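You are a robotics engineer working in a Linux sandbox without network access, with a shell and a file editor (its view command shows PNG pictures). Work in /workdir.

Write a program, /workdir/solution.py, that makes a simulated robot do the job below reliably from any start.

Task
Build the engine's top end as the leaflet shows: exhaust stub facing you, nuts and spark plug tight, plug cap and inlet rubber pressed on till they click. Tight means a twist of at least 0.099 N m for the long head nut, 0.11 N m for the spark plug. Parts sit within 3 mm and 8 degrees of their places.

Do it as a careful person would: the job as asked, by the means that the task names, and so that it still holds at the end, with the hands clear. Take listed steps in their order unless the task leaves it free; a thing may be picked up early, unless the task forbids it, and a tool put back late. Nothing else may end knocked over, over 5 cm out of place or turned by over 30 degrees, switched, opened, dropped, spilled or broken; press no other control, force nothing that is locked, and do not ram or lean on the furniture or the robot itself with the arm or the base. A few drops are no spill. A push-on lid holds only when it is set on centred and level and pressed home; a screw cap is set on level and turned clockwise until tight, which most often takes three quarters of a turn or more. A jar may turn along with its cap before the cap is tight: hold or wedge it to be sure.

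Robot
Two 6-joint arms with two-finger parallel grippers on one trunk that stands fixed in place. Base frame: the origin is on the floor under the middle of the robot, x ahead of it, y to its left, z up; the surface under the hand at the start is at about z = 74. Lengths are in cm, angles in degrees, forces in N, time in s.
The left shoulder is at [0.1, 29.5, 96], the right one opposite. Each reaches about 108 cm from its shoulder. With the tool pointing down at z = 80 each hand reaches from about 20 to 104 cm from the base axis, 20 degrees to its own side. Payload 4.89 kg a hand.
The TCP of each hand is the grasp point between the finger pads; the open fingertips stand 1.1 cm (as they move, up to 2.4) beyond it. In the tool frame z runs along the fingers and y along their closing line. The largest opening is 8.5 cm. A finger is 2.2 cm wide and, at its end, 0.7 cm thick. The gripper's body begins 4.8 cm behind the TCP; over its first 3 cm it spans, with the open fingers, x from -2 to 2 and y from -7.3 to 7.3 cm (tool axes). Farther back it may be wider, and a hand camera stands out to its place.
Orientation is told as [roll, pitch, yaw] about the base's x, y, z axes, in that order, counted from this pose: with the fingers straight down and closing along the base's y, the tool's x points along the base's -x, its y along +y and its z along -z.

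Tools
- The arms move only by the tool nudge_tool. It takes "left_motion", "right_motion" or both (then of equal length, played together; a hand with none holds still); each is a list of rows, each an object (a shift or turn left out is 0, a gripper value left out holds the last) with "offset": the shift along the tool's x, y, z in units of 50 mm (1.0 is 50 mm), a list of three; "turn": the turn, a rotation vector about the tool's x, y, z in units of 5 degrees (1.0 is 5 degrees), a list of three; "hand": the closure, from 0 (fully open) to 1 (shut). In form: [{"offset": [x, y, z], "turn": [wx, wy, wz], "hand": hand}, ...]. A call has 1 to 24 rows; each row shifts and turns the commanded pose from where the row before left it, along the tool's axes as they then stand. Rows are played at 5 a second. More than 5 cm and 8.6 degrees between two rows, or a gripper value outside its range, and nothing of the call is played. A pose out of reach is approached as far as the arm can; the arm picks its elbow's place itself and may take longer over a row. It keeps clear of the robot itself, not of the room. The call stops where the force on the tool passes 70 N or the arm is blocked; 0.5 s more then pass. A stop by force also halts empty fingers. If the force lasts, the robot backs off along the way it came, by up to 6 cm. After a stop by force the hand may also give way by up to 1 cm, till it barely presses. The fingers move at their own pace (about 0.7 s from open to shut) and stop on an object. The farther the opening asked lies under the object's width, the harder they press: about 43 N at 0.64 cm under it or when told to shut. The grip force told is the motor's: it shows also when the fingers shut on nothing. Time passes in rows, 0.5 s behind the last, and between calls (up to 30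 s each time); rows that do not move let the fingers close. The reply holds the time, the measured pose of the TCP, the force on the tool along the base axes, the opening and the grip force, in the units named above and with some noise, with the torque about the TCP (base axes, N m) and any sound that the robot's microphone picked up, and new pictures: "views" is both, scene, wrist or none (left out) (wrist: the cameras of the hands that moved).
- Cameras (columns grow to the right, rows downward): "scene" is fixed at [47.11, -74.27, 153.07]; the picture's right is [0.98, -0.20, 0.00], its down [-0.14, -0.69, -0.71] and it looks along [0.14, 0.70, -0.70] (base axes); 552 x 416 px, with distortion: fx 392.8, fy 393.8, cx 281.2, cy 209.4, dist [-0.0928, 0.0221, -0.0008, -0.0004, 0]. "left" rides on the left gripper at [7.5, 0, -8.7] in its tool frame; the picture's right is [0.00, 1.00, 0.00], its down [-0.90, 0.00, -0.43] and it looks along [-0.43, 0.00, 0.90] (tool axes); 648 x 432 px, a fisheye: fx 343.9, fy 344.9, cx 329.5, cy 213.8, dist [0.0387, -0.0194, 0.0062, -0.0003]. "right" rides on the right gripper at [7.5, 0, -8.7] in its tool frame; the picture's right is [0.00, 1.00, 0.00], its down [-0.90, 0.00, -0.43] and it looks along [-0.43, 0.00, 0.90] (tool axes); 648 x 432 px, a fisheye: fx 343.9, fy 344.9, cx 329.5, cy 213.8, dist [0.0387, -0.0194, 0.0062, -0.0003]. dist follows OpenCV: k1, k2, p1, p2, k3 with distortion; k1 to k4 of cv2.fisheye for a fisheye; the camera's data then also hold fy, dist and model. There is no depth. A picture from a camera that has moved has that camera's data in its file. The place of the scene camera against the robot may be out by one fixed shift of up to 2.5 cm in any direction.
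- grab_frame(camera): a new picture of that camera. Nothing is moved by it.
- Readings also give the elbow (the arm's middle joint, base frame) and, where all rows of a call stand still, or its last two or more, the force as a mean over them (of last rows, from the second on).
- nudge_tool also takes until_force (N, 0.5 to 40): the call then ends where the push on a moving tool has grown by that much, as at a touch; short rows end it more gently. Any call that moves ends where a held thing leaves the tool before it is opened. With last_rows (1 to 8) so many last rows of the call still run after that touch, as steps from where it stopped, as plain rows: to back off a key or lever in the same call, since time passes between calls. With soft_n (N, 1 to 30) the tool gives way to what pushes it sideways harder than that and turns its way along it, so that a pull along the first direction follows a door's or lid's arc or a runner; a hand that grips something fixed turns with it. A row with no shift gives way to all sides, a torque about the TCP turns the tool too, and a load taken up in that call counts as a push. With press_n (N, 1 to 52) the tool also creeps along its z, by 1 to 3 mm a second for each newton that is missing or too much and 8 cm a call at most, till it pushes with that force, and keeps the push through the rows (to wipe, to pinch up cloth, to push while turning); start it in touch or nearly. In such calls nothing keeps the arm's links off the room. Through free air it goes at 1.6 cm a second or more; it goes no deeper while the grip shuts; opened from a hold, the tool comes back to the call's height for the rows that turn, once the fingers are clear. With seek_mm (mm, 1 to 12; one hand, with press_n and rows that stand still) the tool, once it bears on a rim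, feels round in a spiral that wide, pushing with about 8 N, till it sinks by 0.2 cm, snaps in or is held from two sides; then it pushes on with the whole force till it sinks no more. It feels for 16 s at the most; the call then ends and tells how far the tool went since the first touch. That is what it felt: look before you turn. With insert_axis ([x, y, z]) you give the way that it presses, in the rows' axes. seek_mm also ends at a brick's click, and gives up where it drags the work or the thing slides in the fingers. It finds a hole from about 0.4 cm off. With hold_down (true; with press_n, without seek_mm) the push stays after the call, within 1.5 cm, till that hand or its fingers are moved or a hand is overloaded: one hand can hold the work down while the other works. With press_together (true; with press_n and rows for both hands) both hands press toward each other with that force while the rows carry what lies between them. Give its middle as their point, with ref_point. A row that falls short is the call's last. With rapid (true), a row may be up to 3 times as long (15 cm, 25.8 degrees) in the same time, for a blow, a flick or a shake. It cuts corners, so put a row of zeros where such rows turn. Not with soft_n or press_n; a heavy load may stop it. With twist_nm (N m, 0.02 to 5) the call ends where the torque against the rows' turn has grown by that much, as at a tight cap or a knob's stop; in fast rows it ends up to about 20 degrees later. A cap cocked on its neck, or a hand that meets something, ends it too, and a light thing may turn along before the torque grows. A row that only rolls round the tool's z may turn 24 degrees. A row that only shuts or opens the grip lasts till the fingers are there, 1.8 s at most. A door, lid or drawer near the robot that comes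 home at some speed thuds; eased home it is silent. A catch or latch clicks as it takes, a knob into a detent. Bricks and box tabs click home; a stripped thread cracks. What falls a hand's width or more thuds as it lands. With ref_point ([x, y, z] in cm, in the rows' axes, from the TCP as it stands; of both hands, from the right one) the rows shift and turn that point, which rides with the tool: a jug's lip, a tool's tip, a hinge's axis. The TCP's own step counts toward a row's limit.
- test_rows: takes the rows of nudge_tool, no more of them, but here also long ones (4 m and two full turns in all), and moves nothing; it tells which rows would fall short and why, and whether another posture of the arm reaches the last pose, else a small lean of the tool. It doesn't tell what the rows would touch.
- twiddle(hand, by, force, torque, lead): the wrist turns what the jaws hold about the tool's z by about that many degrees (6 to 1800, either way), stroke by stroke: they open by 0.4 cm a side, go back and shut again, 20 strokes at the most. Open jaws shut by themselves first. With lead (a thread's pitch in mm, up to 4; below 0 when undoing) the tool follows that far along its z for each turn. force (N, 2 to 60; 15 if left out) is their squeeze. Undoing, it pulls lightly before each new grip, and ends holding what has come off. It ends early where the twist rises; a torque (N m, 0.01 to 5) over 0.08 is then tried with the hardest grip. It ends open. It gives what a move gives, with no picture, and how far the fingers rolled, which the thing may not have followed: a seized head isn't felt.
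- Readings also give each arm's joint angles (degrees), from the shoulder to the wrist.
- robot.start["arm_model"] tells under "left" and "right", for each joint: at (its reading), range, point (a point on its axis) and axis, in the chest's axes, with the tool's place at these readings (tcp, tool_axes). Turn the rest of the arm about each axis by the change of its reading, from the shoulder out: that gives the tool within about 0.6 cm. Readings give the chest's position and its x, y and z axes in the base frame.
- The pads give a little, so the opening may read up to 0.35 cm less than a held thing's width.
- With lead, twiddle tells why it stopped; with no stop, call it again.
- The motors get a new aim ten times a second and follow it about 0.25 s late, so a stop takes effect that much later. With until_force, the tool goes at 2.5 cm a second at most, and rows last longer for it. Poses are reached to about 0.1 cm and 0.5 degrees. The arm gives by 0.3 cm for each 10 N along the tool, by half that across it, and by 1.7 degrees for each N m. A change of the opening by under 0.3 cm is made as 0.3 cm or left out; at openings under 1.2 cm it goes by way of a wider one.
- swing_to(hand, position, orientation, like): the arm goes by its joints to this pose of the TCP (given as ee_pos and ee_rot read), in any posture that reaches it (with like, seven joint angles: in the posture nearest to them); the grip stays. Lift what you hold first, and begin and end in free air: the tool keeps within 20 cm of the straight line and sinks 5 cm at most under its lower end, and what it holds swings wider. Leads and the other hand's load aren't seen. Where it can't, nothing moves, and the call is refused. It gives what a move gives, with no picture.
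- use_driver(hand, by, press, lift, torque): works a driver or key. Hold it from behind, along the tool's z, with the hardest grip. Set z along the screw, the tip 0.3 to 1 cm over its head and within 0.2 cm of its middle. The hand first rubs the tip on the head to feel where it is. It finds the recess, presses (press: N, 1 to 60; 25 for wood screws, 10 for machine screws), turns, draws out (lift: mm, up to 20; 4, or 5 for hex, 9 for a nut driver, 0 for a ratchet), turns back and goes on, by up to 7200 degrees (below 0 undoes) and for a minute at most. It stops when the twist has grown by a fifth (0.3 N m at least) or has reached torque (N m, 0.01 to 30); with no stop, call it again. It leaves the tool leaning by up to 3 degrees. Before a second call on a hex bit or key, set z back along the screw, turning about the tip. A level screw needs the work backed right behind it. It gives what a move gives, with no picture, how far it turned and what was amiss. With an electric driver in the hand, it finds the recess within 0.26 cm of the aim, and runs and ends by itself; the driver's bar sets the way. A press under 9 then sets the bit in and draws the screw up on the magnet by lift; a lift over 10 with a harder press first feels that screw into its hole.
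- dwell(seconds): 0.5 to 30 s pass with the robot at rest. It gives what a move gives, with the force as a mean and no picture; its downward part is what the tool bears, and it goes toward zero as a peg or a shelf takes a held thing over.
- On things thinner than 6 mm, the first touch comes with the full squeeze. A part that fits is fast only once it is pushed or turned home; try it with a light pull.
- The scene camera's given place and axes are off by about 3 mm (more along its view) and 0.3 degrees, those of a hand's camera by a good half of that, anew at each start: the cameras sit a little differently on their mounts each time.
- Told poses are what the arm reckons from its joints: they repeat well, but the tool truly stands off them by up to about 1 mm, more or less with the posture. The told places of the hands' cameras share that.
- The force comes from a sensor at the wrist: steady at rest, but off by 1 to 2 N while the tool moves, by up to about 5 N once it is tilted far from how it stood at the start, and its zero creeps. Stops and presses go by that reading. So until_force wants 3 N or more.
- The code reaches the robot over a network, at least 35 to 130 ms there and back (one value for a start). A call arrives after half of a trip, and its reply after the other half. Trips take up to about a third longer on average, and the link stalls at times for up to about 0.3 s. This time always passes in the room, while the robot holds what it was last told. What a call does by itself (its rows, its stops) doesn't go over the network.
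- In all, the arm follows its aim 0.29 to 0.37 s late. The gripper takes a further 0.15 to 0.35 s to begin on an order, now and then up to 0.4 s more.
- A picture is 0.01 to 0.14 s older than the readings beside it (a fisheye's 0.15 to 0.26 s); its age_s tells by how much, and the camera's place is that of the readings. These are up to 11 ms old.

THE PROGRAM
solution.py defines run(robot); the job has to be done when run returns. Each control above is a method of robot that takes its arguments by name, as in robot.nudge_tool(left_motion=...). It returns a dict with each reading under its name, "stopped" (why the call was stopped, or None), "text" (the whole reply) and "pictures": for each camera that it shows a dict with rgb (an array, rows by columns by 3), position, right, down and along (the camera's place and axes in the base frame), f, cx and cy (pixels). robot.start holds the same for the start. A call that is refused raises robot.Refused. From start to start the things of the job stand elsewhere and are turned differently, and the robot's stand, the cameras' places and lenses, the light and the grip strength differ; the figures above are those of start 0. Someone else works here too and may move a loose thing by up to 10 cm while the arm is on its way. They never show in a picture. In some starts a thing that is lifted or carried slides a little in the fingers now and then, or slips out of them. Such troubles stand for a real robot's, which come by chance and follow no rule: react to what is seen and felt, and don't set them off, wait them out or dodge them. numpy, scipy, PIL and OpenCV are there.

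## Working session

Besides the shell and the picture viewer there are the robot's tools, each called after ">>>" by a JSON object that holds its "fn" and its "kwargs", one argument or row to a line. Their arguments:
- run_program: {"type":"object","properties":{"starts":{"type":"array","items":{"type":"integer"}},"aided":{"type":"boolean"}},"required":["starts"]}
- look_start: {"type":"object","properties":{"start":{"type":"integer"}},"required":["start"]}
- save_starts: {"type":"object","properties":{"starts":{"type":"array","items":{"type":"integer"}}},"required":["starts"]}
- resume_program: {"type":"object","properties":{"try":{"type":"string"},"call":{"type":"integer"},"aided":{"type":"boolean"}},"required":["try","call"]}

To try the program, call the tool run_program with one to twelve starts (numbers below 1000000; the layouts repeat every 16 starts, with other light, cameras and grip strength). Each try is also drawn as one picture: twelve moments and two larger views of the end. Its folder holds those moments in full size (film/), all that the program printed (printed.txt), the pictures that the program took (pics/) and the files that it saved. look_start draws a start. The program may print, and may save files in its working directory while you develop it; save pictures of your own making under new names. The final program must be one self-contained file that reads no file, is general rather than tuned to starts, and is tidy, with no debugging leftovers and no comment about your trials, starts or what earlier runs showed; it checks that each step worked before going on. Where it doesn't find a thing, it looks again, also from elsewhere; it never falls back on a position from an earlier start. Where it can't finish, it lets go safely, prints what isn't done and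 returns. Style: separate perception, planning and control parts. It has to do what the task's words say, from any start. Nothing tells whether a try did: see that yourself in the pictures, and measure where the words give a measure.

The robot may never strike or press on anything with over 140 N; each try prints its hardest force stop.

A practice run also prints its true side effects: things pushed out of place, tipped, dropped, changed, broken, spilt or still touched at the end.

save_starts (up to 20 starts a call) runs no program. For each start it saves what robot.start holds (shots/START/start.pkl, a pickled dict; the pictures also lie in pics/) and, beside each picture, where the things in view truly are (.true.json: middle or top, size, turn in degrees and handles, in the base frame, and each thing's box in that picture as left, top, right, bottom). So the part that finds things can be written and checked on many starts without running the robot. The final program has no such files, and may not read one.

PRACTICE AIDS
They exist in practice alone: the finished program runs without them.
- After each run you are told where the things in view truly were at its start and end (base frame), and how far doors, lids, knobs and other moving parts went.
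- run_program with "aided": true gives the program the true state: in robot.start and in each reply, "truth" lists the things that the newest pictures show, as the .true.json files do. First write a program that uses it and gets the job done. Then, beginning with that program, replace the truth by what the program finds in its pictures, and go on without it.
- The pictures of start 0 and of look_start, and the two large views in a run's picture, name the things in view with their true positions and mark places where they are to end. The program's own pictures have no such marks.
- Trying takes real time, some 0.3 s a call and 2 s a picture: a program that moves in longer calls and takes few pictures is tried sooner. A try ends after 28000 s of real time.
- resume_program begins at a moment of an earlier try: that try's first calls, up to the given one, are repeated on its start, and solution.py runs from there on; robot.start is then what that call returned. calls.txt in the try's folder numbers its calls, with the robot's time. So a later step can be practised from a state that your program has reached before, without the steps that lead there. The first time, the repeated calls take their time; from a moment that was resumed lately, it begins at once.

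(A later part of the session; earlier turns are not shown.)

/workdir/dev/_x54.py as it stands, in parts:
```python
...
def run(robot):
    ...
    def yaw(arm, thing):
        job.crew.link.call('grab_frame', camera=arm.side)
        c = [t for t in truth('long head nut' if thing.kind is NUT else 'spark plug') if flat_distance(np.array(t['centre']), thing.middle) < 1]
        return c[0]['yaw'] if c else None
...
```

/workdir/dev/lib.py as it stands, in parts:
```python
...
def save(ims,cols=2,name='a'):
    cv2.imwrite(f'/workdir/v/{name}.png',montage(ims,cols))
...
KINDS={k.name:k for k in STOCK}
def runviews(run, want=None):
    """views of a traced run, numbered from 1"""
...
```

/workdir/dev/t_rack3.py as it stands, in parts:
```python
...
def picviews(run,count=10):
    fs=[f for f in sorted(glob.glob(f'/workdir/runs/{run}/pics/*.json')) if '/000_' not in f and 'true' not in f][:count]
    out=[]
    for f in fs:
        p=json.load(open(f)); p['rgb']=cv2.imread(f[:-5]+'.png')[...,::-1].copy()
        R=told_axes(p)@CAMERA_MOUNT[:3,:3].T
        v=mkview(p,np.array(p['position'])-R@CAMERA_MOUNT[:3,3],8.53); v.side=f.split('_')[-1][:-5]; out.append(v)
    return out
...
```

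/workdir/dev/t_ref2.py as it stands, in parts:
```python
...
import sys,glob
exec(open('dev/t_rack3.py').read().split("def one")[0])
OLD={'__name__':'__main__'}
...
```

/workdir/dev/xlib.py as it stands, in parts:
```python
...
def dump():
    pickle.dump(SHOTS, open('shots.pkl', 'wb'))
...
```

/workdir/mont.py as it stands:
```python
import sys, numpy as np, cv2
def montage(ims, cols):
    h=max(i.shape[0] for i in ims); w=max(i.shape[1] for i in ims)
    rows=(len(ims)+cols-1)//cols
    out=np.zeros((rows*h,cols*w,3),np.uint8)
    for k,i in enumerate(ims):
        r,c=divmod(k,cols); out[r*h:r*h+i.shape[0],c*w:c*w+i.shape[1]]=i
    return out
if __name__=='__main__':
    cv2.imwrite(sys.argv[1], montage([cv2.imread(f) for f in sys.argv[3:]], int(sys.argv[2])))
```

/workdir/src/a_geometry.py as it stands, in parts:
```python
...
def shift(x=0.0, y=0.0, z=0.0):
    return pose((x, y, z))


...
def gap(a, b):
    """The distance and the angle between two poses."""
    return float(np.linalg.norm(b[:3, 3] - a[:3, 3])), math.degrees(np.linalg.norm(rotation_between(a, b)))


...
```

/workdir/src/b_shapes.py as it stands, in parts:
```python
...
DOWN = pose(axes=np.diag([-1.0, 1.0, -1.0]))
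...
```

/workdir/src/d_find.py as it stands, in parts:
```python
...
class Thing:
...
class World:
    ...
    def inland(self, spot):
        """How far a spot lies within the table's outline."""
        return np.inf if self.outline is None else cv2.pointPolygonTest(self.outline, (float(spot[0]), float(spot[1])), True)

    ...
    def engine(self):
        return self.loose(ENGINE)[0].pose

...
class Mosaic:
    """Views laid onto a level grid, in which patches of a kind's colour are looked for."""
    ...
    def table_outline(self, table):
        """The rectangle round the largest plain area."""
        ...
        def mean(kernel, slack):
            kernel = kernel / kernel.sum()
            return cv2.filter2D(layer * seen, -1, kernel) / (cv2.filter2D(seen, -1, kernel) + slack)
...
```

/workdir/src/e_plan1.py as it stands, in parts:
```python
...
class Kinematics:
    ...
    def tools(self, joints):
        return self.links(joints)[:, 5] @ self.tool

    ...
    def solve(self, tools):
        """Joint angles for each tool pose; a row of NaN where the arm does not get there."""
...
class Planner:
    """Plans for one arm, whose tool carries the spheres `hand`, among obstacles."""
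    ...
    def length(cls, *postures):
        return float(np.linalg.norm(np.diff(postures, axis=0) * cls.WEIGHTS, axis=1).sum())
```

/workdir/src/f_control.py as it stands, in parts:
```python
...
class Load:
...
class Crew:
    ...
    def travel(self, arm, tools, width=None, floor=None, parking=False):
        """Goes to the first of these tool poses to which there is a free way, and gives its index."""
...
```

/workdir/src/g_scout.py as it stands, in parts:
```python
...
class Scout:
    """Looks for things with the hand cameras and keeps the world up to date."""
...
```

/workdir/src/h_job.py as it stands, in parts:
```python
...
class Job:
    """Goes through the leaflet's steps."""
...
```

>>> {"fn": "run_program", "kwargs": {
  "starts": [224,225,226,227,228,229,230,231,232,233,238,254]
}}

```text
start 224: the program ran to its end; ended at 2024 s after 965 calls; force stops 0; side effects: none; picture: runs/056_start224/film.png
truly, at the start (base frame, cm): green base gasket middle [76.5, 23.3, 75.8], turned -76.0 degrees; copper head gasket middle [73.1, 36.9, 75.8], turned -76.0 degrees; cylinder barrel middle [54.4, 16.9, 77.4], turned -113.0 degrees; cylinder head middle [55.7, 35.2, 75.3], turned 46.0 degrees; dowel sleeve middle [78.3, -27.1, 75.7], turned 19.0 degrees; dowel sleeve middle [45.9, -21.7, 74.8], turned 155.0 degrees; head washer middle [67.4, -27.7, 75.8], turned -82.0 degrees; head washer middle [68.2, -33.2, 75.8], turned -82.0 degrees; head washer middle [69.0, -38.6, 75.8], turned -82.0 degrees; head washer middle [69.8, -44.1, 75.8], turned -82.0 degrees; long head nut middle [50.8, -21.2, 74.6], turned 38.0 degrees; long head nut middle [78.8, -5.7, 74.6], turned -177.0 degrees; long head nut middle [56.9, -8.5,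 74.6], turned 151.0 degrees; long head nut middle [83.3, -4.0, 74.6], turned 151.0 degrees; spark plug middle [60.9, 2.5, 75.0], turned 165.0 degrees; red plug cap middle [59.4, -40.5, 75.9], turned -47.0 degrees
truly, at the end (base frame, cm): green base gasket middle [69.5, 2.9, 87.9], turned -90.0 degrees; cylinder barrel middle [68.2, 3.0, 91.4], turned -90.0 degrees; cylinder head middle [69.5, 3.0, 96.3], turned 90.0 degrees; head washer middle [72.4, 5.8, 96.3], turned -92.0 degrees; head washer middle [66.6, 5.9, 96.3], turned -90.0 degrees; head washer middle [66.6, 0.0, 96.3], turned -92.0 degrees; head washer middle [72.3, 0.1, 96.3], turned -93.0 degrees; long head nut middle [72.4, 5.9, 97.8], turned -138.0 degrees; long head nut middle [66.6, 0.1, 97.8], turned -90.0 degrees; long head nut middle [72.4, 0.1, 97.8], turned 76.0 degrees; long head nut middle [66.6, 5.9, 97.8], turned -99.0 degrees; spark plug middle [69.5, 3.0, 99.3], turned 165.0 degrees; red plug cap middle [69.5, 3.0, 101.4], turned -117.0 degrees; inlet rubber middle [69.5, -6.8, 87.5], turned -85.0 degrees
Trying again: the fingers missed the inlet rubber.
Trying again: the inlet rubber slipped out.
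The top end is built.

start 225: the program ran to its end; ended at 3068 s after 1259 calls; force stops 0; side effects: none; picture: runs/056_start225/film.png
truly, at the start (base frame, cm): green base gasket middle [87.1, 20.5, 75.8], turned -94.0 degrees; copper head gasket middle [88.1, 34.4, 75.8], turned -94.0 degrees; cylinder barrel middle [65.3, 16.6, 77.4], turned -162.0 degrees; cylinder head middle [67.7, 37.0, 75.3], turned 176.0 degrees; dowel sleeve middle [68.7, -24.7, 75.7], turned 47.0 degrees; dowel sleeve middle [63.1, -6.2, 74.8], turned -151.0 degrees; head washer middle [71.5, -21.0, 75.8], turned -90.0 degrees; head washer middle [71.6, -26.5, 75.8], turned -90.0 degrees; head washer middle [71.6, -32.0, 75.8], turned -90.0 degrees; head washer middle [71.6, -37.5, 75.8], turned -90.0 degrees; long head nut middle [62.9, -47.8, 74.6], turned -65.0 degrees; long head nut middle [80.8, -17.7, 75.5], turned 91.0 degrees; long head nut middle [85.3, -44.4, 74.6], turned -93.0 degrees; spark plug middle [56.3, -17.3, 75.0], turned 105.0 degrees; red plug cap middle [83.3, -16.0, 75.6], turned 147.0 degrees; inlet rubber middle [59.6, -35.9, 76.0], turned -156.0 degrees
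truly, at the end (base frame, cm): green base gasket middle [79.4, 2.9, 87.9], turned -90.0 degrees; cylinder barrel middle [78.3, 3.0, 91.4], turned -90.0 degrees; cylinder head middle [79.5, 2.9, 96.3], turned 90.0 degrees; head washer middle [76.6, 0.1, 96.3], turned -90.0 degrees; head washer middle [76.6, 5.8, 96.3], turned -91.0 degrees; head washer middle [82.4, 5.8, 96.3], turned 91.0 degrees; head washer middle [82.4, 0.0, 96.3], turned 91.0 degrees; long head nut middle [76.6, 0.1, 97.8], turned 137.0 degrees; long head nut middle [82.4, 0.1, 97.8], turned -98.0 degrees; long head nut middle [82.4, 5.9, 97.8], turned -104.0 degrees; long head nut middle [76.6, 5.9, 97.8], turned -99.0 degrees; spark plug middle [79.5, 2.9, 99.3], turned 180.0 degrees; red plug cap middle [79.5, 2.9, 101.4], turned -113.0 degrees; inlet rubber middle [79.5, -6.8, 87.5], turned 24.0 degrees
Trying again: the fingers met something on their way down.
Trying again: the fingers met something on their way down.
Trying again: the fingers met something on their way down.
Trying again: the head nut can only be held in the wrong way.
Trying again: the fingers met something on their way down.
Trying again: the fingers missed the head nut.
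The top end is built.

start 226: the program ran to its end; ended at 2095 s after 969 calls; force stops 0; side effects: none; picture: runs/056_start226/film.png
truly, at the start (base frame, cm): green base gasket middle [83.8, 23.7, 75.8], turned -97.0 degrees; copper head gasket middle [85.5, 37.6, 75.8], turned -97.0 degrees; cylinder barrel middle [63.2, 18.1, 77.4], turned -108.0 degrees; cylinder head middle [64.9, 33.3, 75.3], turned -42.0 degrees; dowel sleeve middle [67.1, -6.7, 74.6], turned 90.0 degrees; dowel sleeve middle [88.8, -39.4, 75.7], turned -174.0 degrees; head washer middle [74.8, -25.4, 75.8], turned -109.0 degrees; head washer middle [73.0, -30.6, 75.8], turned -109.0 degrees; head washer middle [71.2, -35.8, 75.8], turned -109.0 degrees; head washer middle [69.4, -41.0, 75.8], turned -109.0 degrees; long head nut middle [54.1, -1.4, 74.6], turned -12.0 degrees; long head nut middle [87.3, -26.9, 75.5], turned -117.0 degrees; long head nut middle [64.8, -42.0, 75.5], turned 37.0 degrees; long head nut middle [57.4, -7.0, 74.6], turned 123.0 degrees; spark plug middle [85.6, 9.1, 75.0], turned 31.0 degrees; red plug cap middle [69.8, -47.0, 75.0], turned -100.0 degrees
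truly, at the end (base frame, cm): green base gasket middle [74.6, 3.0, 87.9], turned -90.0 degrees; cylinder barrel middle [73.2, 3.0, 91.4], turned -90.0 degrees; cylinder head middle [74.5, 3.0, 96.3], turned -90.0 degrees; head washer middle [71.6, 5.9, 96.3], turned 88.0 degrees; head washer middle [77.4, 0.1, 96.3], turned 89.0 degrees; head washer middle [71.5, 0.1, 96.3], turned -90.0 degrees; head washer middle [77.4, 5.9, 96.3], turned 87.0 degrees; long head nut middle [71.6, 0.1, 97.8], turned 75.0 degrees; long head nut middle [71.6, 5.9, 97.8], turned -102.0 degrees; long head nut middle [77.4, 5.9, 97.8], turned -104.0 degrees; long head nut middle [77.4, 0.1, 97.8], turned 83.0 degrees; spark plug middle [74.5, 3.0, 99.3], turned 90.0 degrees; red plug cap middle [74.5, 3.0, 101.4], turned -113.0 degrees; inlet rubber middle [74.5, -6.8, 87.5], turned -71.0 degrees
Trying again: the inlet rubber slipped out.
Trying again: the dowel has moved.
The top end is built.

start 227: the program ran to its end; ended at 1976 s after 978 calls; force stops 0; side effects: none; picture: runs/056_start227/film.png
truly, at the start (base frame, cm): green base gasket middle [84.6, 19.4, 75.8], turned -87.0 degrees; copper head gasket middle [83.9, 33.4, 75.8], turned -87.0 degrees; cylinder barrel middle [63.0, 8.7, 77.4], turned 127.0 degrees; cylinder head middle [64.8, 25.5, 75.3], turned 173.0 degrees; dowel sleeve middle [83.5, -27.7, 75.7], turned -100.0 degrees; dowel sleeve middle [84.7, -32.0, 75.7], turned 0.0 degrees; head washer middle [71.4, -20.2, 75.8], turned -84.0 degrees; head washer middle [71.9, -25.6, 75.8], turned -84.0 degrees; head washer middle [72.5, -31.1, 75.8], turned -84.0 degrees; head washer middle [73.0, -36.6, 75.8], turned -84.0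 degrees; long head nut middle [75.6, -25.6, 75.5], turned 40.0 degrees; long head nut middle [81.6, -39.5, 75.5], turned -58.0 degrees; long head nut middle [62.5, -21.6, 75.5], turned 9.0 degrees; long head nut middle [89.5, -45.2, 74.6], turned -17.0 degrees; spark plug middle [68.1, -31.7, 75.9], turned -26.0 degrees; red plug cap middle [56.6, -37.8, 75.0], turned 7.0 degrees
truly, at the end (base frame, cm): green base gasket middle [74.5, 3.0, 87.9], turned -90.0 degrees; cylinder barrel middle [73.3, 3.0, 91.4], turned -90.0 degrees; cylinder head middle [74.5, 3.0, 96.3], turned 89.0 degrees; head washer middle [71.6, 5.9, 96.3], turned -90.0 degrees; head washer middle [77.4, 0.1, 96.3], turned -89.0 degrees; head washer middle [71.6, 0.1, 96.3], turned 101.0 degrees; head washer middle [77.4, 5.9, 96.3], turned 82.0 degrees; long head nut middle [77.4, 5.9, 97.8], turned -104.0 degrees; long head nut middle [77.4, 0.1, 97.8], turned -95.0 degrees; long head nut middle [71.6, 0.1, 97.8], turned 77.0 degrees; long head nut middle [71.6, 5.9, 97.8], turned -98.0 degrees; spark plug middle [74.5, 3.0, 99.3], turned -76.0 degrees; red plug cap middle [74.5, 3.0, 101.4], turned -109.0 degrees; inlet rubber middle [74.5, -6.8, 87.5], turned 157.0 degrees
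The top end is built.

start 228: the program ran to its end; ended at 2047 s after 947 calls; force stops 0; side effects: none; picture: runs/056_start228/film.png
truly, at the start (base frame, cm): green base gasket middle [80.5, 23.6, 75.8], turned -86.0 degrees; copper head gasket middle [79.5, 37.6, 75.8], turned -86.0 degrees; cylinder barrel middle [63.0, 20.4, 77.4], turned -127.0 degrees; cylinder head middle [64.0, 36.4, 75.3], turned -131.0 degrees; dowel sleeve middle [62.6, -6.5, 74.8], turned 108.0 degrees; dowel sleeve middle [66.9, 3.9, 74.8], turned 123.0 degrees; head washer middle [66.0, -22.0, 75.8], turned -90.0 degrees; head washer middle [66.0, -27.5, 75.8], turned -90.0 degrees; head washer middle [66.0, -33.0, 75.8], turned -90.0 degrees; head washer middle [66.0, -38.5, 75.8], turned -90.0 degrees; long head nut middle [68.8, -41.2, 75.5], turned 179.0 degrees; long head nut middle [66.1, -9.2, 74.6], turned 149.0 degrees; long head nut middle [66.3, -15.2, 74.6], turned -147.0 degrees; long head nut middle [58.6, -13.9, 74.6], turned -70.0 degrees; spark plug middle [74.3, -47.5, 75.0], turned 78.0 degrees; red plug cap middle [82.8, -43.9, 75.5], turned -108.0 degrees
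truly, at the end (base frame, cm): green base gasket middle [74.5, 3.1, 87.9], turned -90.0 degrees; cylinder barrel middle [73.3, 3.0, 91.4], turned -91.0 degrees; cylinder head middle [74.5, 2.9, 96.3], turned -90.0 degrees; head washer middle [71.6, 5.9, 96.3], turned -92.0 degrees; head washer middle [77.4, 5.9, 96.3], turned -87.0 degrees; head washer middle [71.6, 0.1, 96.3], turned 91.0 degrees; long head nut middle [71.6, 0.1, 97.8], turned -101.0 degrees; long head nut middle [71.6, 5.9, 97.8], turned 26.0 degrees; long head nut middle [77.4, 0.1, 97.8], turned 83.0 degrees; long head nut middle [77.4, 5.9, 97.8], turned -104.0 degrees; spark plug middle [74.5, 2.9, 99.3], turned -89.0 degrees; red plug cap middle [74.5, 2.9, 101.4], turned -111.0 degrees; inlet rubber middle [74.5, -6.8, 87.5], turned -147.0 degrees
The top end is built.

start 229: the program ran to its end; ended at 1283 s after 564 calls; force stops 0; side effects: head gasket on the floor; picture: runs/056_start229/film.png
truly, at the start (base frame, cm): green base gasket middle [90.6, 22.8, 75.8], turned -88.0 degrees; copper head gasket middle [90.0, 36.8, 75.8], turned -88.0 degrees; cylinder barrel middle [70.2, 22.2, 77.4], turned -164.0 degrees; cylinder head middle [71.3, 39.0, 75.3], turned -116.0 degrees; dowel sleeve middle [66.4, 0.7, 74.8], turned 141.0 degrees; dowel sleeve middle [62.7, -29.2, 74.8], turned -41.0 degrees; head washer middle [76.0, -22.0, 75.8], turned -90.0 degrees; head washer middle [76.0, -27.5, 75.8], turned -90.0 degrees; head washer middle [76.0, -33.0, 75.8], turned -90.0 degrees; head washer middle [76.0, -38.5, 75.8], turned -90.0 degrees; long head nut middle [78.5, -2.0, 75.4], turned -178.0 degrees; long head nut middle [71.5, -34.3, 75.5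], turned 79.0 degrees; long head nut middle [73.0, -4.0, 74.6], turned 120.0 degrees; long head nut middle [95.6, -18.7, 74.6], turned 21.0 degrees; spark plug middle [89.2, -38.0, 75.9], turned -150.0 degrees; red plug cap middle [65.1, -13.9, 75.0], turned -49.0 degrees
truly, at the end (base frame, cm): green base gasket middle [84.5, 2.9, 87.9], turned -90.0 degrees; copper head gasket middle [45.6, -4.2, 0.1], turned 14.0 degrees; cylinder barrel middle [83.3, 3.0, 91.4], turned -90.0 degrees; cylinder head middle [71.3, 39.0, 75.3], turned -116.0 degrees; head washer middle [76.0, -22.0, 75.8], turned -90.0 degrees; head washer middle [76.0, -27.5, 75.8], turned -90.0 degrees; head washer middle [76.0, -33.0, 75.8], turned -90.0 degrees; head washer middle [76.0, -38.5, 75.8], turned -90.0 degrees; long head nut middle [78.5, -2.0, 75.4], turned -178.0 degrees; long head nut middle [71.5, -34.3, 75.5], turned 79.0 degrees; long head nut middle [73.0, -4.0, 74.6], turned 120.0 degrees; long head nut middle [95.6, -18.7, 74.6], turned 21.0 degrees; spark plug middle [89.2, -38.0, 75.9], turned -150.0 degrees; red plug cap middle [65.1, -13.9, 75.0], turned -49.0 degrees; inlet rubber middle [84.5, -6.8, 87.5], turned -67.0 degrees
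Trying again: the copper gasket has turned in the fingers.
Trying again: the left arm did not get through (stopped in row 8 (left hand): the held thing left the tool; the commanded pose is now the measured one).
Trying again: the copper gasket is not where it seemed to be.
Stopped: no copper gasket was found. Not done: copper gasket, head, washer, washer, washer, washer, head nut, head nut, head nut, head nut, spark plug, plug cap.

start 230: the program ran to its end; ended at 1942 s after 923 calls; force stops 0; side effects: none; picture: runs/056_start230/film.png
truly, at the start (base frame, cm): green base gasket middle [74.1, 23.8, 75.8], turned -79.0 degrees; copper head gasket middle [71.4, 37.6, 75.8], turned -79.0 degrees; cylinder barrel middle [83.6, 8.1, 77.4], turned -173.0 degrees; cylinder head middle [54.7, 12.3, 75.3], turned 106.0 degrees; dowel sleeve middle [56.8, -4.2, 74.8], turned -112.0 degrees; dowel sleeve middle [79.4, -19.7, 75.7], turned 146.0 degrees; head washer middle [61.0, -22.0, 75.8], turned -90.0 degrees; head washer middle [61.0, -27.5, 75.8], turned -90.0 degrees; head washer middle [61.0, -33.0, 75.8], turned -90.0 degrees; head washer middle [61.0, -38.5, 75.8], turned -90.0 degrees; long head nut middle [48.3, -5.5, 74.6], turned -7.0 degrees; long head nut middle [74.8, -17.4, 75.2], turned 90.0 degrees; long head nut middle [52.4, -8.4, 74.6], turned -59.0 degrees; long head nut middle [48.5, -22.5, 74.6], turned -116.0 degrees; spark plug middle [66.8, -25.3, 75.9], turned 99.0 degrees; red plug cap middle [83.1, -31.3, 75.0], turned -49.0 degrees
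truly, at the end (base frame, cm): green base gasket middle [69.5, 2.9, 87.9], turned -89.0 degrees; cylinder barrel middle [68.3, 3.0, 91.4], turned -90.0 degrees; cylinder head middle [69.5, 2.9, 96.3], turned 89.0 degrees; head washer middle [66.6, 5.9, 96.3], turned -93.0 degrees; head washer middle [72.4, 5.8, 96.3], turned -91.0 degrees; head washer middle [66.6, 0.1, 96.3], turned -90.0 degrees; long head nut middle [72.4, 5.9, 97.8], turned -101.0 degrees; long head nut middle [66.6, 0.1, 97.8], turned -71.0 degrees; long head nut middle [66.6, 5.9, 97.8], turned -98.0 degrees; long head nut middle [72.4, 0.1, 97.8], turned 81.0 degrees; spark plug middle [69.5, 2.9, 99.3], turned -91.0 degrees; red plug cap middle [69.5, 2.9, 101.4], turned -60.0 degrees; inlet rubber middle [69.5, -6.8, 87.5], turned -144.0 degrees
The top end is built.

start 231: the program ran to its end; ended at 1987 s after 958 calls; force stops 1, the hardest at 87 N; side effects: none; picture: runs/056_start231/film.png
truly, at the start (base frame, cm): green base gasket middle [81.1, 21.1, 75.8], turned -94.0 degrees; copper head gasket middle [82.0, 35.1, 75.8], turned -94.0 degrees; cylinder barrel middle [61.7, 24.8, 77.4], turned 132.0 degrees; cylinder head middle [62.9, 41.8, 75.3], turned 44.0 degrees; dowel sleeve middle [68.5, -6.2, 75.6], turned -10.0 degrees; dowel sleeve middle [57.5, -2.9, 74.8], turned 60.0 degrees; head washer middle [72.2, -27.2, 75.8], turned -81.0 degrees; head washer middle [73.0, -32.7, 75.8], turned -81.0 degrees; head washer middle [73.9, -38.1, 75.8], turned -81.0 degrees; head washer middle [74.7, -43.5, 75.8], turned -81.0 degrees; long head nut middle [62.0, -28.4, 75.5], turned -138.0 degrees; long head nut middle [86.2, -6.0, 74.6],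 turned 120.0 degrees; long head nut middle [72.1, -24.0, 75.5], turned 111.0 degrees; long head nut middle [63.1, -7.7, 74.6], turned 161.0 degrees; spark plug middle [71.7, -19.0, 75.0], turned 138.0 degrees; red plug cap middle [78.9, -20.1, 75.0], turned 138.0 degrees
truly, at the end (base frame, cm): green base gasket middle [74.5, 3.0, 87.9], turned -90.0 degrees; cylinder barrel middle [73.3, 3.0, 91.4], turned -90.0 degrees; cylinder head middle [74.6, 2.9, 96.3], turned 90.0 degrees; head washer middle [71.6, 5.9, 96.3], turned 88.0 degrees; head washer middle [71.6, 0.1, 96.3], turned -88.0 degrees; head washer middle [77.4, 5.8, 96.3], turned 87.0 degrees; long head nut middle [71.6, 0.1, 97.8], turned 74.0 degrees; long head nut middle [77.4, 5.9, 97.8], turned -104.0 degrees; long head nut middle [77.4, 0.1, 97.8], turned -99.0 degrees; long head nut middle [71.6, 5.9, 97.8], turned -95.0 degrees; spark plug middle [74.6, 2.9, 99.3], turned -135.0 degrees; red plug cap middle [74.6, 2.9, 101.4], turned -137.0 degrees; inlet rubber middle [74.5, -6.8, 87.5], turned -71.0 degrees
Trying again: the right arm has no free way.
The top end is built.

start 232: the program ran to its end; ended at 1973 s after 938 calls; force stops 0; side effects: none; picture: runs/056_start232/film.png
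truly, at the start (base frame, cm): green base gasket middle [84.3, 19.5, 75.8], turned -101.0 degrees; copper head gasket middle [86.9, 33.3, 75.8], turned -101.0 degrees; cylinder barrel middle [61.2, 18.8, 77.4], turned -69.0 degrees; cylinder head middle [57.2, 36.8, 75.3], turned 5.0 degrees; dowel sleeve middle [92.9, -13.4, 74.8], turned -99.0 degrees; dowel sleeve middle [74.8, -46.9, 74.8], turned -42.0 degrees; head washer middle [66.0, -22.0, 75.8], turned -90.0 degrees; head washer middle [66.0, -27.5, 75.8], turned -90.0 degrees; head washer middle [66.0, -33.0, 75.8], turned -90.0 degrees; head washer middle [66.0, -38.5, 75.8], turned -90.0 degrees; long head nut middle [76.9, -21.6, 75.5], turned -165.0 degrees; long head nut middle [88.8, -23.0, 74.6], turned -109.0 degrees; long head nut middle [57.2, -13.9, 74.6], turned 21.0 degrees; long head nut middle [57.6, -36.2, 75.5], turned -85.0 degrees; spark plug middle [63.0, -47.1, 75.0], turned 53.0 degrees; red plug cap middle [60.0, -8.8, 75.0], turned -174.0 degrees
truly, at the end (base frame, cm): green base gasket middle [74.5, 3.0, 87.9], turned -90.0 degrees; cylinder barrel middle [73.3, 3.0, 91.4], turned -91.0 degrees; cylinder head middle [74.5, 2.9, 96.3], turned -91.0 degrees; head washer middle [71.6, 5.9, 96.3], turned -91.0 degrees; head washer middle [71.6, 0.1, 96.3], turned -90.0 degrees; head washer middle [77.4, 5.8, 96.3], turned -90.0 degrees; long head nut middle [77.4, 5.9, 97.8], turned 168.0 degrees; long head nut middle [77.4, 0.1, 97.8], turned -98.0 degrees; long head nut middle [71.6, 0.1, 97.8], turned 75.0 degrees; long head nut middle [71.6, 5.9, 97.8], turned -98.0 degrees; spark plug middle [74.5, 2.9, 99.3], turned -91.0 degrees; red plug cap middle [74.5, 2.9, 101.4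], turned -135.0 degrees; inlet rubber middle [74.5, -6.8, 87.5], turned -144.0 degrees
The top end is built.

start 233: the program ran to its end; ended at 2205 s after 1026 calls; force stops 0; side effects: none; picture: runs/056_start233/film.png
truly, at the start (base frame, cm): green base gasket middle [80.6, 22.2, 75.8], turned -105.0 degrees; copper head gasket middle [84.1, 35.8, 75.8], turned -105.0 degrees; cylinder barrel middle [63.8, 19.7, 77.4], turned 69.0 degrees; cylinder head middle [59.3, -1.1, 75.3], turned -166.0 degrees; dowel sleeve middle [98.3, -36.6, 74.8], turned -133.0 degrees; dowel sleeve middle [51.3, -10.5, 74.8], turned -119.0 degrees; head washer middle [66.0, -22.0, 75.8], turned -90.0 degrees; head washer middle [66.0, -27.5, 75.8], turned -90.0 degrees; head washer middle [66.0, -33.0, 75.8], turned -90.0 degrees; head washer middle [66.0, -38.5, 75.8], turned -90.0 degrees; long head nut middle [55.7, -11.1, 74.6], turned 172.0 degrees; long head nut middle [69.2, -10.5, 75.4], turned -136.0 degrees; long head nut middle [54.0, -19.3, 74.6], turned 155.0 degrees; long head nut middle [92.9, -39.9, 74.6], turned -101.0 degrees; spark plug middle [82.9, -7.5, 75.0], turned 109.0 degrees; red plug cap middle [75.8, -19.8, 75.9], turned -180.0 degrees
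truly, at the end (base frame, cm): green base gasket middle [74.5, 3.0, 87.9], turned 179.0 degrees; cylinder barrel middle [73.2, 2.9, 91.4], turned -89.0 degrees; cylinder head middle [74.5, 2.9, 96.3], turned -90.0 degrees; head washer middle [71.6, 5.8, 96.3], turned -92.0 degrees; head washer middle [71.6, 0.1, 96.3], turned -91.0 degrees; head washer middle [77.4, 5.8, 96.3], turned -89.0 degrees; long head nut middle [71.6, 0.1, 97.8], turned 76.0 degrees; long head nut middle [77.4, 0.1, 97.8], turned 79.0 degrees; long head nut middle [77.4, 5.9, 97.8], turned -45.0 degrees; long head nut middle [71.6, 5.9, 97.8], turned -98.0 degrees; spark plug middle [74.5, 2.9, 99.3], turned -105.0 degrees; red plug cap middle [74.5, 2.9, 101.4], turned -64.0 degrees; inlet rubber middle [74.5, -6.8, 87.5], turned 1.0 degrees
Trying again: the fingers missed the dowel.
The top end is built.

start 238: the program ran to its end; ended at 2106 s after 971 calls; force stops 0; side effects: none; picture: runs/056_start238/film.png
truly, at the start (base frame, cm): green base gasket middle [72.9, 11.4, 75.8], turned -95.0 degrees; copper head gasket middle [74.1, 25.3, 75.8], turned -95.0 degrees; cylinder barrel middle [46.8, -2.9, 77.4], turned -128.0 degrees; cylinder head middle [48.4, 26.0, 75.3], turned 37.0 degrees; dowel sleeve middle [56.8, 2.2, 74.8], turned -152.0 degrees; dowel sleeve middle [52.7, -16.4, 74.8], turned -54.0 degrees; head washer middle [54.6, -34.6, 75.8], turned -95.0 degrees; head washer middle [54.1, -40.1, 75.8], turned -95.0 degrees; head washer middle [53.6, -45.6, 75.8], turned -95.0 degrees; head washer middle [53.1, -51.1, 75.8], turned -95.0 degrees; long head nut middle [63.8, -23.1, 74.6], turned -104.0 degrees; long head nut middle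 [74.8, -16.8, 74.6], turned -108.0 degrees; long head nut middle [75.4, -5.7, 74.6], turned -31.0 degrees; long head nut middle [44.4, -18.5, 74.6], turned -52.0 degrees; spark plug middle [41.7, -33.8, 75.0], turned -63.0 degrees; red plug cap middle [45.1, -44.0, 75.9], turned -148.0 degrees
truly, at the end (base frame, cm): green base gasket middle [64.4, -7.0, 87.9], turned -91.0 degrees; cylinder barrel middle [63.2, -7.1, 91.4], turned -89.0 degrees; cylinder head middle [64.5, -7.0, 96.3], turned -90.0 degrees; head washer middle [61.5, -9.9, 96.3], turned -92.0 degrees; head washer middle [67.4, -10.0, 96.3], turned 86.0 degrees; head washer middle [67.4, -4.2, 96.3], turned 88.0 degrees; head washer middle [61.5, -4.1, 96.3], turned -93.0 degrees; long head nut middle [61.6, -9.9, 97.8], turned -11.0 degrees; long head nut middle [67.4, -9.9, 97.8], turned 86.0 degrees; long head nut middle [67.4, -4.1, 97.8], turned 74.0 degrees; long head nut middle [61.6, -4.1, 97.8], turned -97.0 degrees; spark plug middle [64.5, -7.0, 99.3], turned -106.0 degrees; red plug cap middle [64.5, -7.0, 101.4], turned -63.0 degrees; inlet rubber middle [64.5, -16.8, 87.5], turned -43.0 degrees; engine parts board middle [57.8, -43.5, 75.2], turned -95.0 degrees
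Trying again: the fingers missed the dowel.
The top end is built.

start 254: the program ran to its end; ended at 2103 s after 977 calls; force stops 0; side effects: none; picture: runs/056_start254/film.png
truly, at the start (base frame, cm): green base gasket middle [72.9, 11.4, 75.8], turned -95.0 degrees; copper head gasket middle [74.1, 25.3, 75.8], turned -95.0 degrees; cylinder barrel middle [46.8, -2.9, 77.4], turned -128.0 degrees; cylinder head middle [48.4, 26.0, 75.3], turned 37.0 degrees; dowel sleeve middle [56.8, 2.2, 74.8], turned -152.0 degrees; dowel sleeve middle [52.7, -16.4, 74.8], turned -54.0 degrees; head washer middle [54.6, -34.6, 75.8], turned -95.0 degrees; head washer middle [54.1, -40.1, 75.8], turned -95.0 degrees; head washer middle [53.6, -45.6, 75.8], turned -95.0 degrees; head washer middle [53.1, -51.1, 75.8], turned -95.0 degrees; long head nut middle [63.8, -23.1, 74.6], turned -104.0 degrees; long head nut middle [74.8, -16.9, 74.6], turned -108.0 degrees; long head nut middle [75.4, -5.7, 74.6], turned -31.0 degrees; long head nut middle [44.4, -18.5, 74.6], turned -52.0 degrees; spark plug middle [41.7, -33.8, 75.0], turned -63.0 degrees; red plug cap middle [45.1, -44.0, 75.9], turned -148.0 degrees
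truly, at the end (base frame, cm): green base gasket middle [64.5, -7.0, 87.9], turned -91.0 degrees; cylinder barrel middle [63.3, -7.0, 91.4], turned -90.0 degrees; cylinder head middle [64.5, -7.0, 96.3], turned -90.0 degrees; head washer middle [61.7, -4.1, 96.3], turned 85.0 degrees; head washer middle [67.4, -4.2, 96.3], turned 89.0 degrees; head washer middle [67.4, -9.9, 96.3], turned -92.0 degrees; head washer middle [61.6, -9.9, 96.3], turned -90.0 degrees; long head nut middle [67.4, -4.1, 97.8], turned -161.0 degrees; long head nut middle [61.6, -9.9, 97.8], turned 77.0 degrees; long head nut middle [61.6, -4.1, 97.8], turned -96.0 degrees; long head nut middle [67.4, -9.9, 97.8], turned 77.0 degrees; spark plug middle [64.5, -7.0, 99.3], turned -106.0 degrees; red plug cap middle [64.5, -7.0, 101.4], turned -63.0 degrees; inlet rubber middle [64.5, -16.8, 87.5], turned -143.0 degrees; engine parts board middle [57.5, -43.6, 75.2], turned -94.0 degrees
Trying again: the dowel has moved.
Trying again: the left arm did not get through (stopped in row 6 (left hand): the held thing left the tool; the commanded pose is now the measured one).
The top end is built.
```

```bash
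cd /workdir; cat > dev/t_229.py <<'E'
exec(open('dev/t_rack3.py').read().split("def one")[0])
run='056_start229'
fs=[f for f in sorted(glob.glob(f'/workdir/runs/{run}/pics/*.json'),key=lambda f:int(f.split('/')[-1].split('_')[0])) if '/000_' not in f and 'true' not in f]
grabs=[l.split() for l in open(f'/workdir/runs/{run}/calls.txt') if 'grab_frame' in l]
if len(sys.argv)==1:
    for i,f in enumerate(fs[:70]):
        p=json.load(open(f)); print(i,f.split('/')[-1][:-5],grabs[i][0],grabs[i][1],np.round(p['position']),end=' | ')
else:
    ims=[]
    for i in map(int,sys.argv[1].split(',')):
        im=cv2.imread(fs[i][:-5]+'.png')[::-1,::-1].copy(); cv2.putText(im,str(i),(10,30),0,1,(0,0,255),2); ims.append(cv2.resize(im,None,fx=0.8,fy=0.8))
    save(ims,3)
E
python3 dev/t_229.py
```

```text
0 002_left 2 1.1 [ 46.  17. 118.] | 1 004_right 4 2.3 [ 44. -23. 118.] | 2 009_left 8 10.1 [ 58.   7. 118.] | 3 013_left 11 15.9 [ 92.  17. 118.] | 4 017_left 14 19.8 [ 84.  33. 118.] | 5 021_left 17 25.4 [ 60.  31. 118.] | 6 026_right 21 34.1 [ 60. -15. 118.] | 7 030_right 24 38.9 [ 92. -17. 118.] | 8 033_right 27 43.2 [ 84. -39. 118.] | 9 037_right 30 48.8 [ 60. -39. 118.] | 10 041_right 33 83.8 [ 94. -35.  93.] | 11 045_right 36 89.2 [101. -47.  93.] | 12 049_right 39 98.8 [105. -39.  94.] | 13 061_right 49 113.1 [105. -39.  93.] | 14 065_right 52 120.4 [ 85.  -3. 103.] | 15 078_right 63 137.8 [ 84.   1. 107.] | 16 091_right 73 162.1 [70.  7. 92.] | 17 094_right 76 168.1 [62. -7. 92.] | 18 098_right 79 176.5 [66.  1. 93.] | 19 106_right 86 185.7 [66.  1. 93.] | 20 111_right 90 198.2 [ 84.   5. 114.] | 21 125_right 103 220.9 [ 83.   5. 107.] | 22 152_right 126 271.6 [ 70. -25.  92.] | 23 155_right 129 276.3 [ 56. -25.  92.] | 24 159_right 132 284.2 [ 62. -32.  94.] | 25 166_right 139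 293.4 [ 62. -32.  94.] | 26 171_right 143 304.5 [ 88.   2. 113.] | 27 187_right 157 334.4 [ 88.  -4. 107.] | 28 215_left 183 384.6 [80. 23. 99.] | 29 218_left 186 389.9 [96. 32. 98.] | 30 224_left 191 405.1 [94. 19. 95.] | 31 235_left 201 417.5 [93. 20. 95.] | 32 238_left 204 424.2 [ 87.  -0. 113.] | 33 250_left 215 446.6 [ 80.  16. 100.] | 34 253_left 218 452.6 [ 70.  31. 100.] | 35 257_left 222 462.5 [76. 17. 98.] | 36 265_left 229 471.5 [75. 16. 98.] | 37 270_left 234 487.9 [ 90.   6. 117.] | 38 281_left 244 514.4 [95. 27. 99.] | 39 284_left 247 518.9 [95. 46. 98.] | 40 288_left 250 526.0 [79. 33. 89.] | 41 296_left 258 536.3 [79. 33. 89.] | 42 300_left 262 545.0 [ 81.  14. 107.] | 43 310_left 271 568.5 [74. 12. 97.] | 44 313_left 274 575.3 [69. -8. 97.] | 45 316_left 277 581.8 [70.  8. 93.] | 46 329_left 289 599.2 [70.  8. 93.] | 47 335_left 295 613.0 [51. -9. 97.] | 48 339_left 298 619.5 [78. -9. 94.] | 49 343_left 302 643.9 [ 62.  22. 100.] | 50 346_left 305 649.4 [38. -9. 94.] | 51 350_left 308 680.9 [ 53.  14. 114.] | 52 353_left 311 685.7 [ 87.  24. 114.] | 53 356_left 314 689.6 [ 79.  40. 114.] | 54 359_left 317 694.5 [ 55.  38. 114.] | 55 363_right 321 703.9 [ 55.  -8. 114.] | 56 366_right 324 709.7 [ 86. -10. 114.] | 57 369_right 327 714.1 [ 83. -32. 114.] | 58 373_right 330 720.9 [ 55. -32. 114.] | 59 376_right 333 728.2 [ 68.  13. 100.] | 60 379_right 336 735.1 [ 62.  -9. 100.] | 61 382_right 339 740.9 [ 76.  -1. 100.] | 62 385_right 342 745.3 [ 70. -23. 100.] | 63 388_right 345 749.4 [ 84. -15. 100.] | 64 393_left 349 776.6 [ 57.  -2. 114.] | 65 396_left 352 782.4 [ 91.   8. 114.] | 66 399_left 355 786.5 [ 83.  24. 114.] | 67 402_left 358 792.3 [ 59.  22. 114.] | 68 406_right 362 801.3 [ 59. -24. 114.] | 69 409_right 365 806.5 [ 91. -26. 114.] | 
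```

View /workdir/runs/056_start229/film.png

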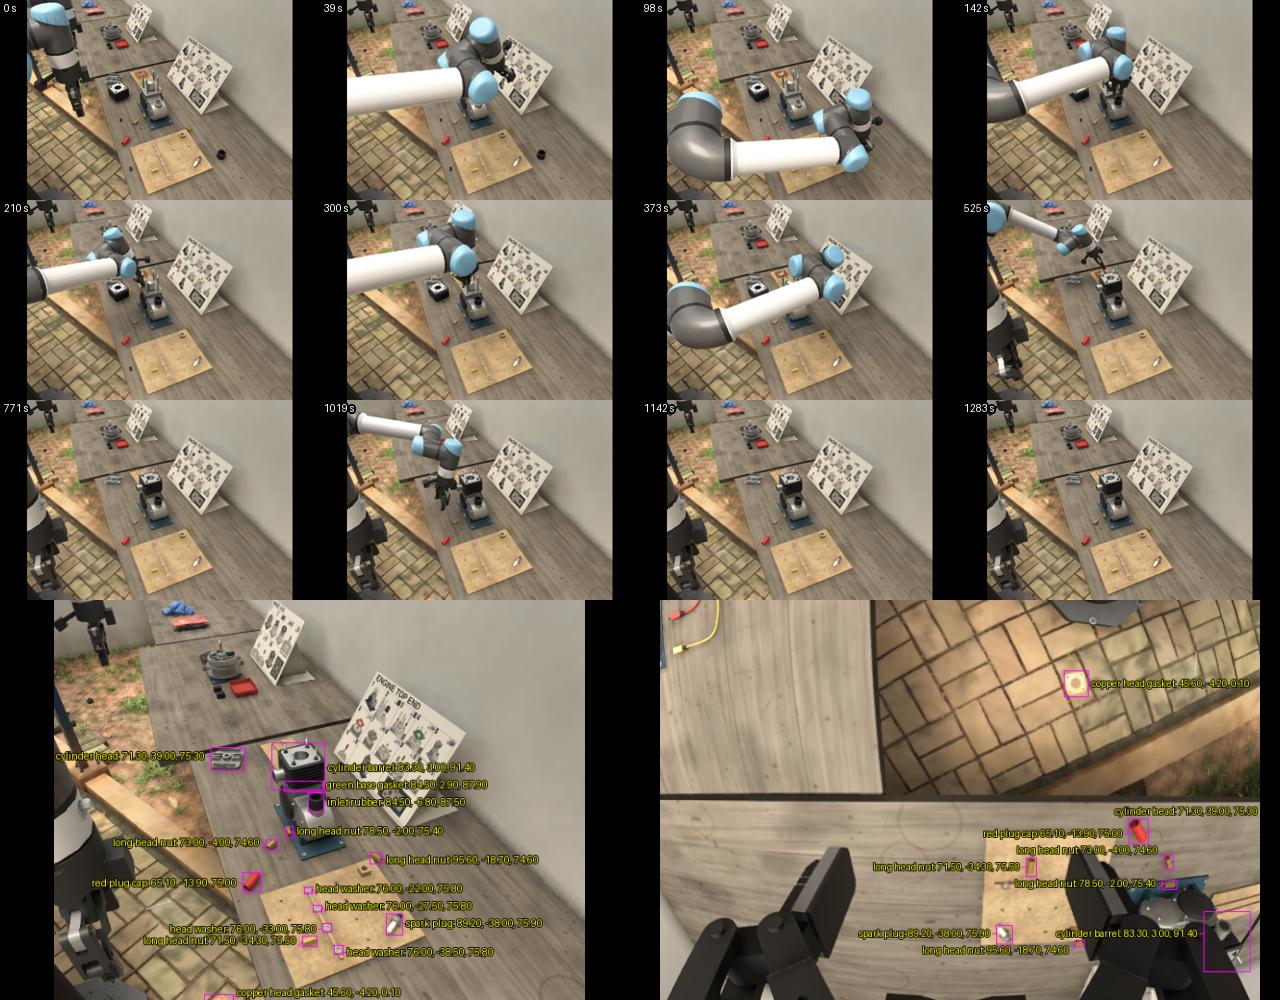

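```bash
cd /workdir; python3 dev/t_229.py 40,41,42,43,44,45,46,47,48; sed -n 258,298p runs/056_start229/calls.txt | tr '\n' ';'
```

```text
258 536.3 s grab_frame;259 543.0 s nudge_tool;260 543.9 s nudge_tool;261 544.9 s dwell;262 545.0 s grab_frame;263 552.3 s nudge_tool;264 553.2 s nudge_tool;265 554.5 s nudge_tool;266 559.0 s nudge_tool;267 560.4 s nudge_tool;268 562.1 s nudge_tool;269 567.4 s nudge_tool;270 568.4 s dwell;271 568.5 s grab_frame;272 574.1 s nudge_tool;273 575.2 s dwell;274 575.3 s grab_frame;275 580.7 s nudge_tool;276 581.8 s dwell;277 581.8 s grab_frame;278 583.2 s nudge_tool;279 584.2 s nudge_tool;280 586.3 s nudge_tool;281 588.7 s nudge_tool;282 589.7 s nudge_tool;283 591.6 s nudge_tool;284 592.6 s dwell;285 594.1 s nudge_tool;286 595.8 s nudge_tool;287 598.1 s nudge_tool;288 599.1 s dwell;289 599.2 s grab_frame;290 602.3 s nudge_tool;291 604.0 s nudge_tool;292 605.6 s nudge_tool;293 611.8 s nudge_tool;294 612.9 s dwell;295 613.0 s grab_frame;296 618.4 s nudge_tool;297 619.5 s dwell;298 619.5 s grab_frame;
```

View /workdir/v/a.png

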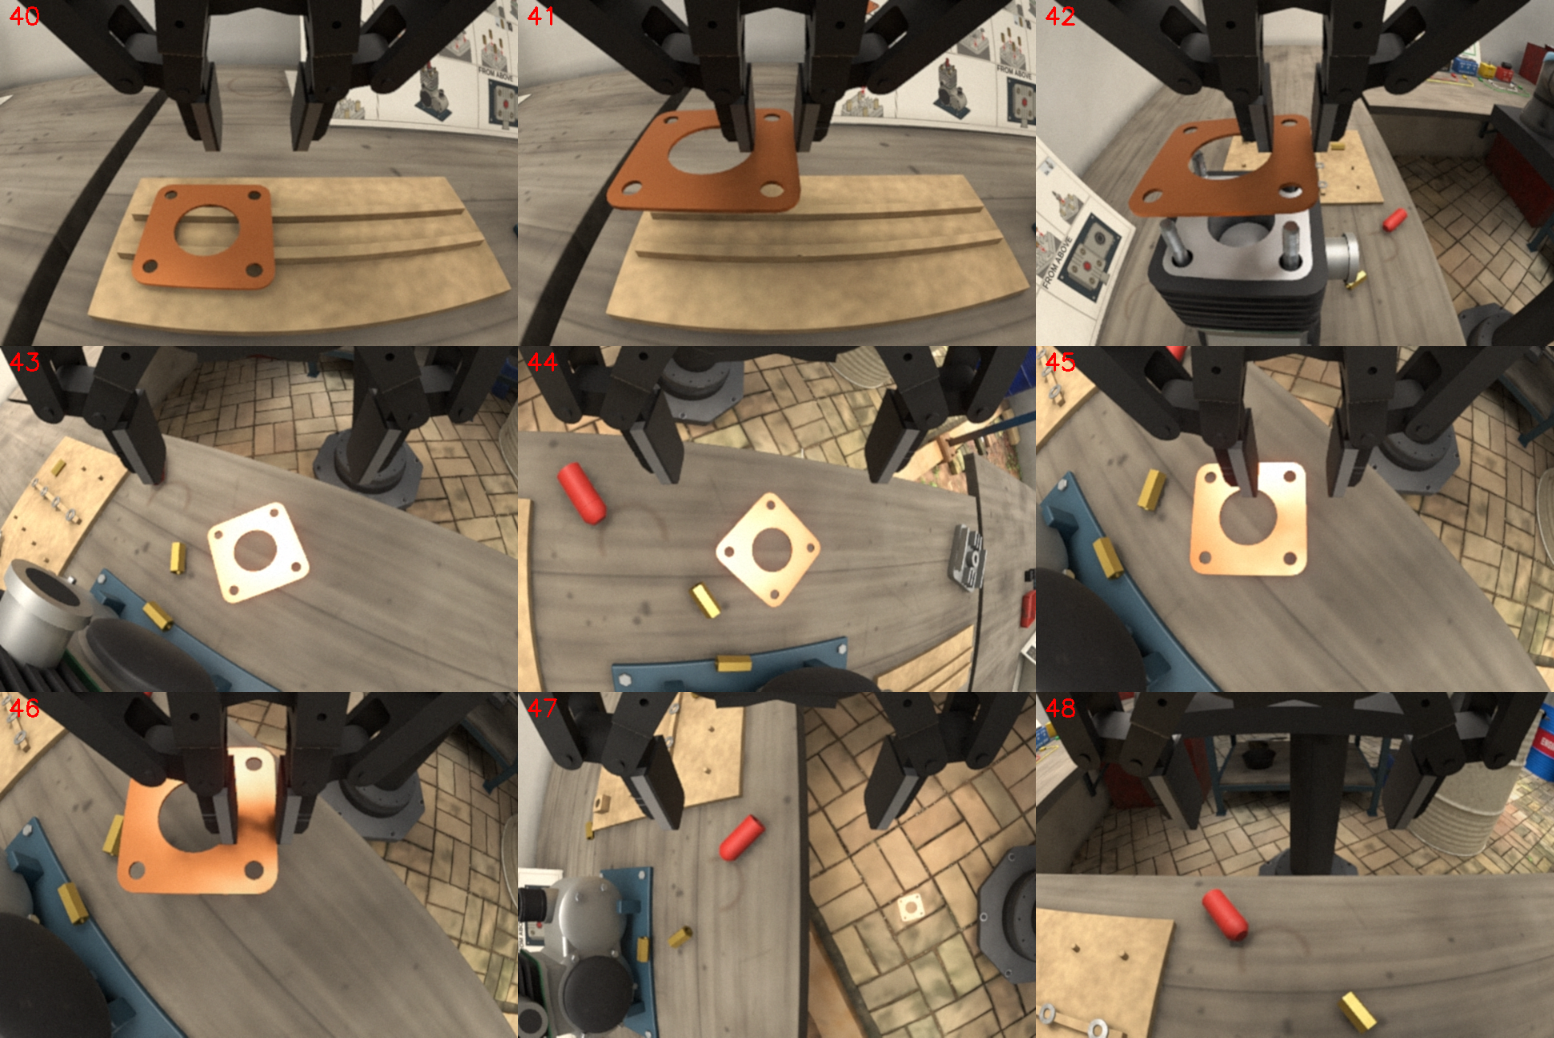

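```bash
cd /workdir; cat > dev/t_over.py <<'E'
exec(open('dev/lib.py').read())
import multiprocessing as mp, os, time
def carries(run):
    cache=f'/workdir/dev/carry_{run}.pkl'
    if os.path.exists(cache): return pickle.load(open(cache,'rb'))
    V=runviews(run); W=V[11].world; mid=W.engine[:3,3]
    outline=Mosaic([V[i] for i in range(1,11)],*(mid[:2]+Scout.AREA),W).table_outline(74.)
    out=[]
    for n,a in V.items():
        b=V.get(n+1)
        if b and a.load and b.load and a.side==b.side and gap(a.tool,b.tool)[0]>4:
            out.append((n,a.side,a.tool,b.tool,a.width,a.load[0].name,a.load[1],[(t.kind.name,t.pose,t.fitted) for t in a.world.things]))
    pickle.dump((outline,out),open(cache,'wb')); return outline,out
def one(run):
    s=int(run.split('start')[1]); path=f'/workdir/shots/{s}/start.pkl'
    if not os.path.exists(path): path=[p for p in glob.glob('/workdir/shots/*/start.pkl') if int(p.split('/')[-2])%16==s%16][0]
    class R: start=pickle.load(open(path,'rb'))
    outline,C=carries(run); res=[]
    for n,side,a,b,width,name,hold,things in C:
        job=Job(R); w=job.world; w.outline=outline; w.things=[Thing(KINDS[k],p,fitted=f) for k,p,f in things]
        arm=job.crew.arms[side=='right']; kin=arm.kinematics; kind=KINDS[name]
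        qa=kin.solve(a)[0]
        if np.isnan(qa).any(): continue
        full=np.array(R.start[side+'_joint angles'],float); full[kin.real]=qa
        job.crew.link.readings.update({side+'_joint angles':full,side+'_width':width,side+'_ee_pos':a[:3,3],side+'_ee_rot':Rotation.from_matrix((a@DOWN)[:3,:3]).as_euler('xyz',degrees=True)})
        arm.load=Load(kind,None,hold,width); got=[]
        arm.follow=lambda route,tool,width=None: got.append(route); job.crew.park=lambda arm: None
        t0=time.time()
        try: job.crew.travel(arm,[b])
        except Setback: res.append((run,n,name,None)); continue
        r=got[0]; Q=np.vstack([np.linspace(p,q,int(Planner.length(p,q)/3)+2) for p,q in zip(r,r[1:])])
        P=(kin.tools(Q)@hold@shift(z=kind.height/2))[:,:3,3]; inl=np.array([w.inland(p) for p in P])
        res.append((run,n,name,inl,P[:,2].max(),len(r),time.time()-t0))
    return res
runs=[p.split('/')[-2] for p in sorted(glob.glob('/workdir/runs/039*/views.pkl'))]+['038_start36','038_start44','038_start50','038_start51']
with mp.Pool(2) as p: R=sum(p.map(one,runs),[])
ok=[r for r in R if r[3] is not None]; A=np.concatenate([r[3] for r in ok])
print(len(R),'carries, no route',len(R)-len(ok),'samples',len(A),'share inland <0,3,6,9:',[round(float(np.mean(A<a)),3) for a in (0,3,6,9)],'mean top %.1f'%np.mean([r[4] for r in ok]),'max time %.1f'%max(r[6] for r in ok))
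for r in ok:
    if r[3].min()<min(r[3][0],r[3][-1],6)-1.5: print(r[0][-3:],r[1],r[2],'start %.0f min %.0f end %.0f'%(r[3][0],r[3].min(),r[3][-1]),'share<3 %.2f'%np.mean(r[3]<3),'top %.0f'%r[4],r[5])
E
timeout 500 python3 dev/t_over.py
```

```text
273 carries, no route 0 samples 8782 share inland <0,3,6,9: [0.0, 0.001, 0.01, 0.031] mean top 109.1 max time 2.1
105 55 head start 10 min 2 end 25 share<3 0.06 top 109 4
109 38 barrel start 9 min 3 end 25 share<3 0.00 top 111 4
t96 100 spark plug start 10 min 4 end 25 share<3 0.00 top 118 4
t97 42 barrel start 11 min 4 end 25 share<3 0.00 top 111 4
```

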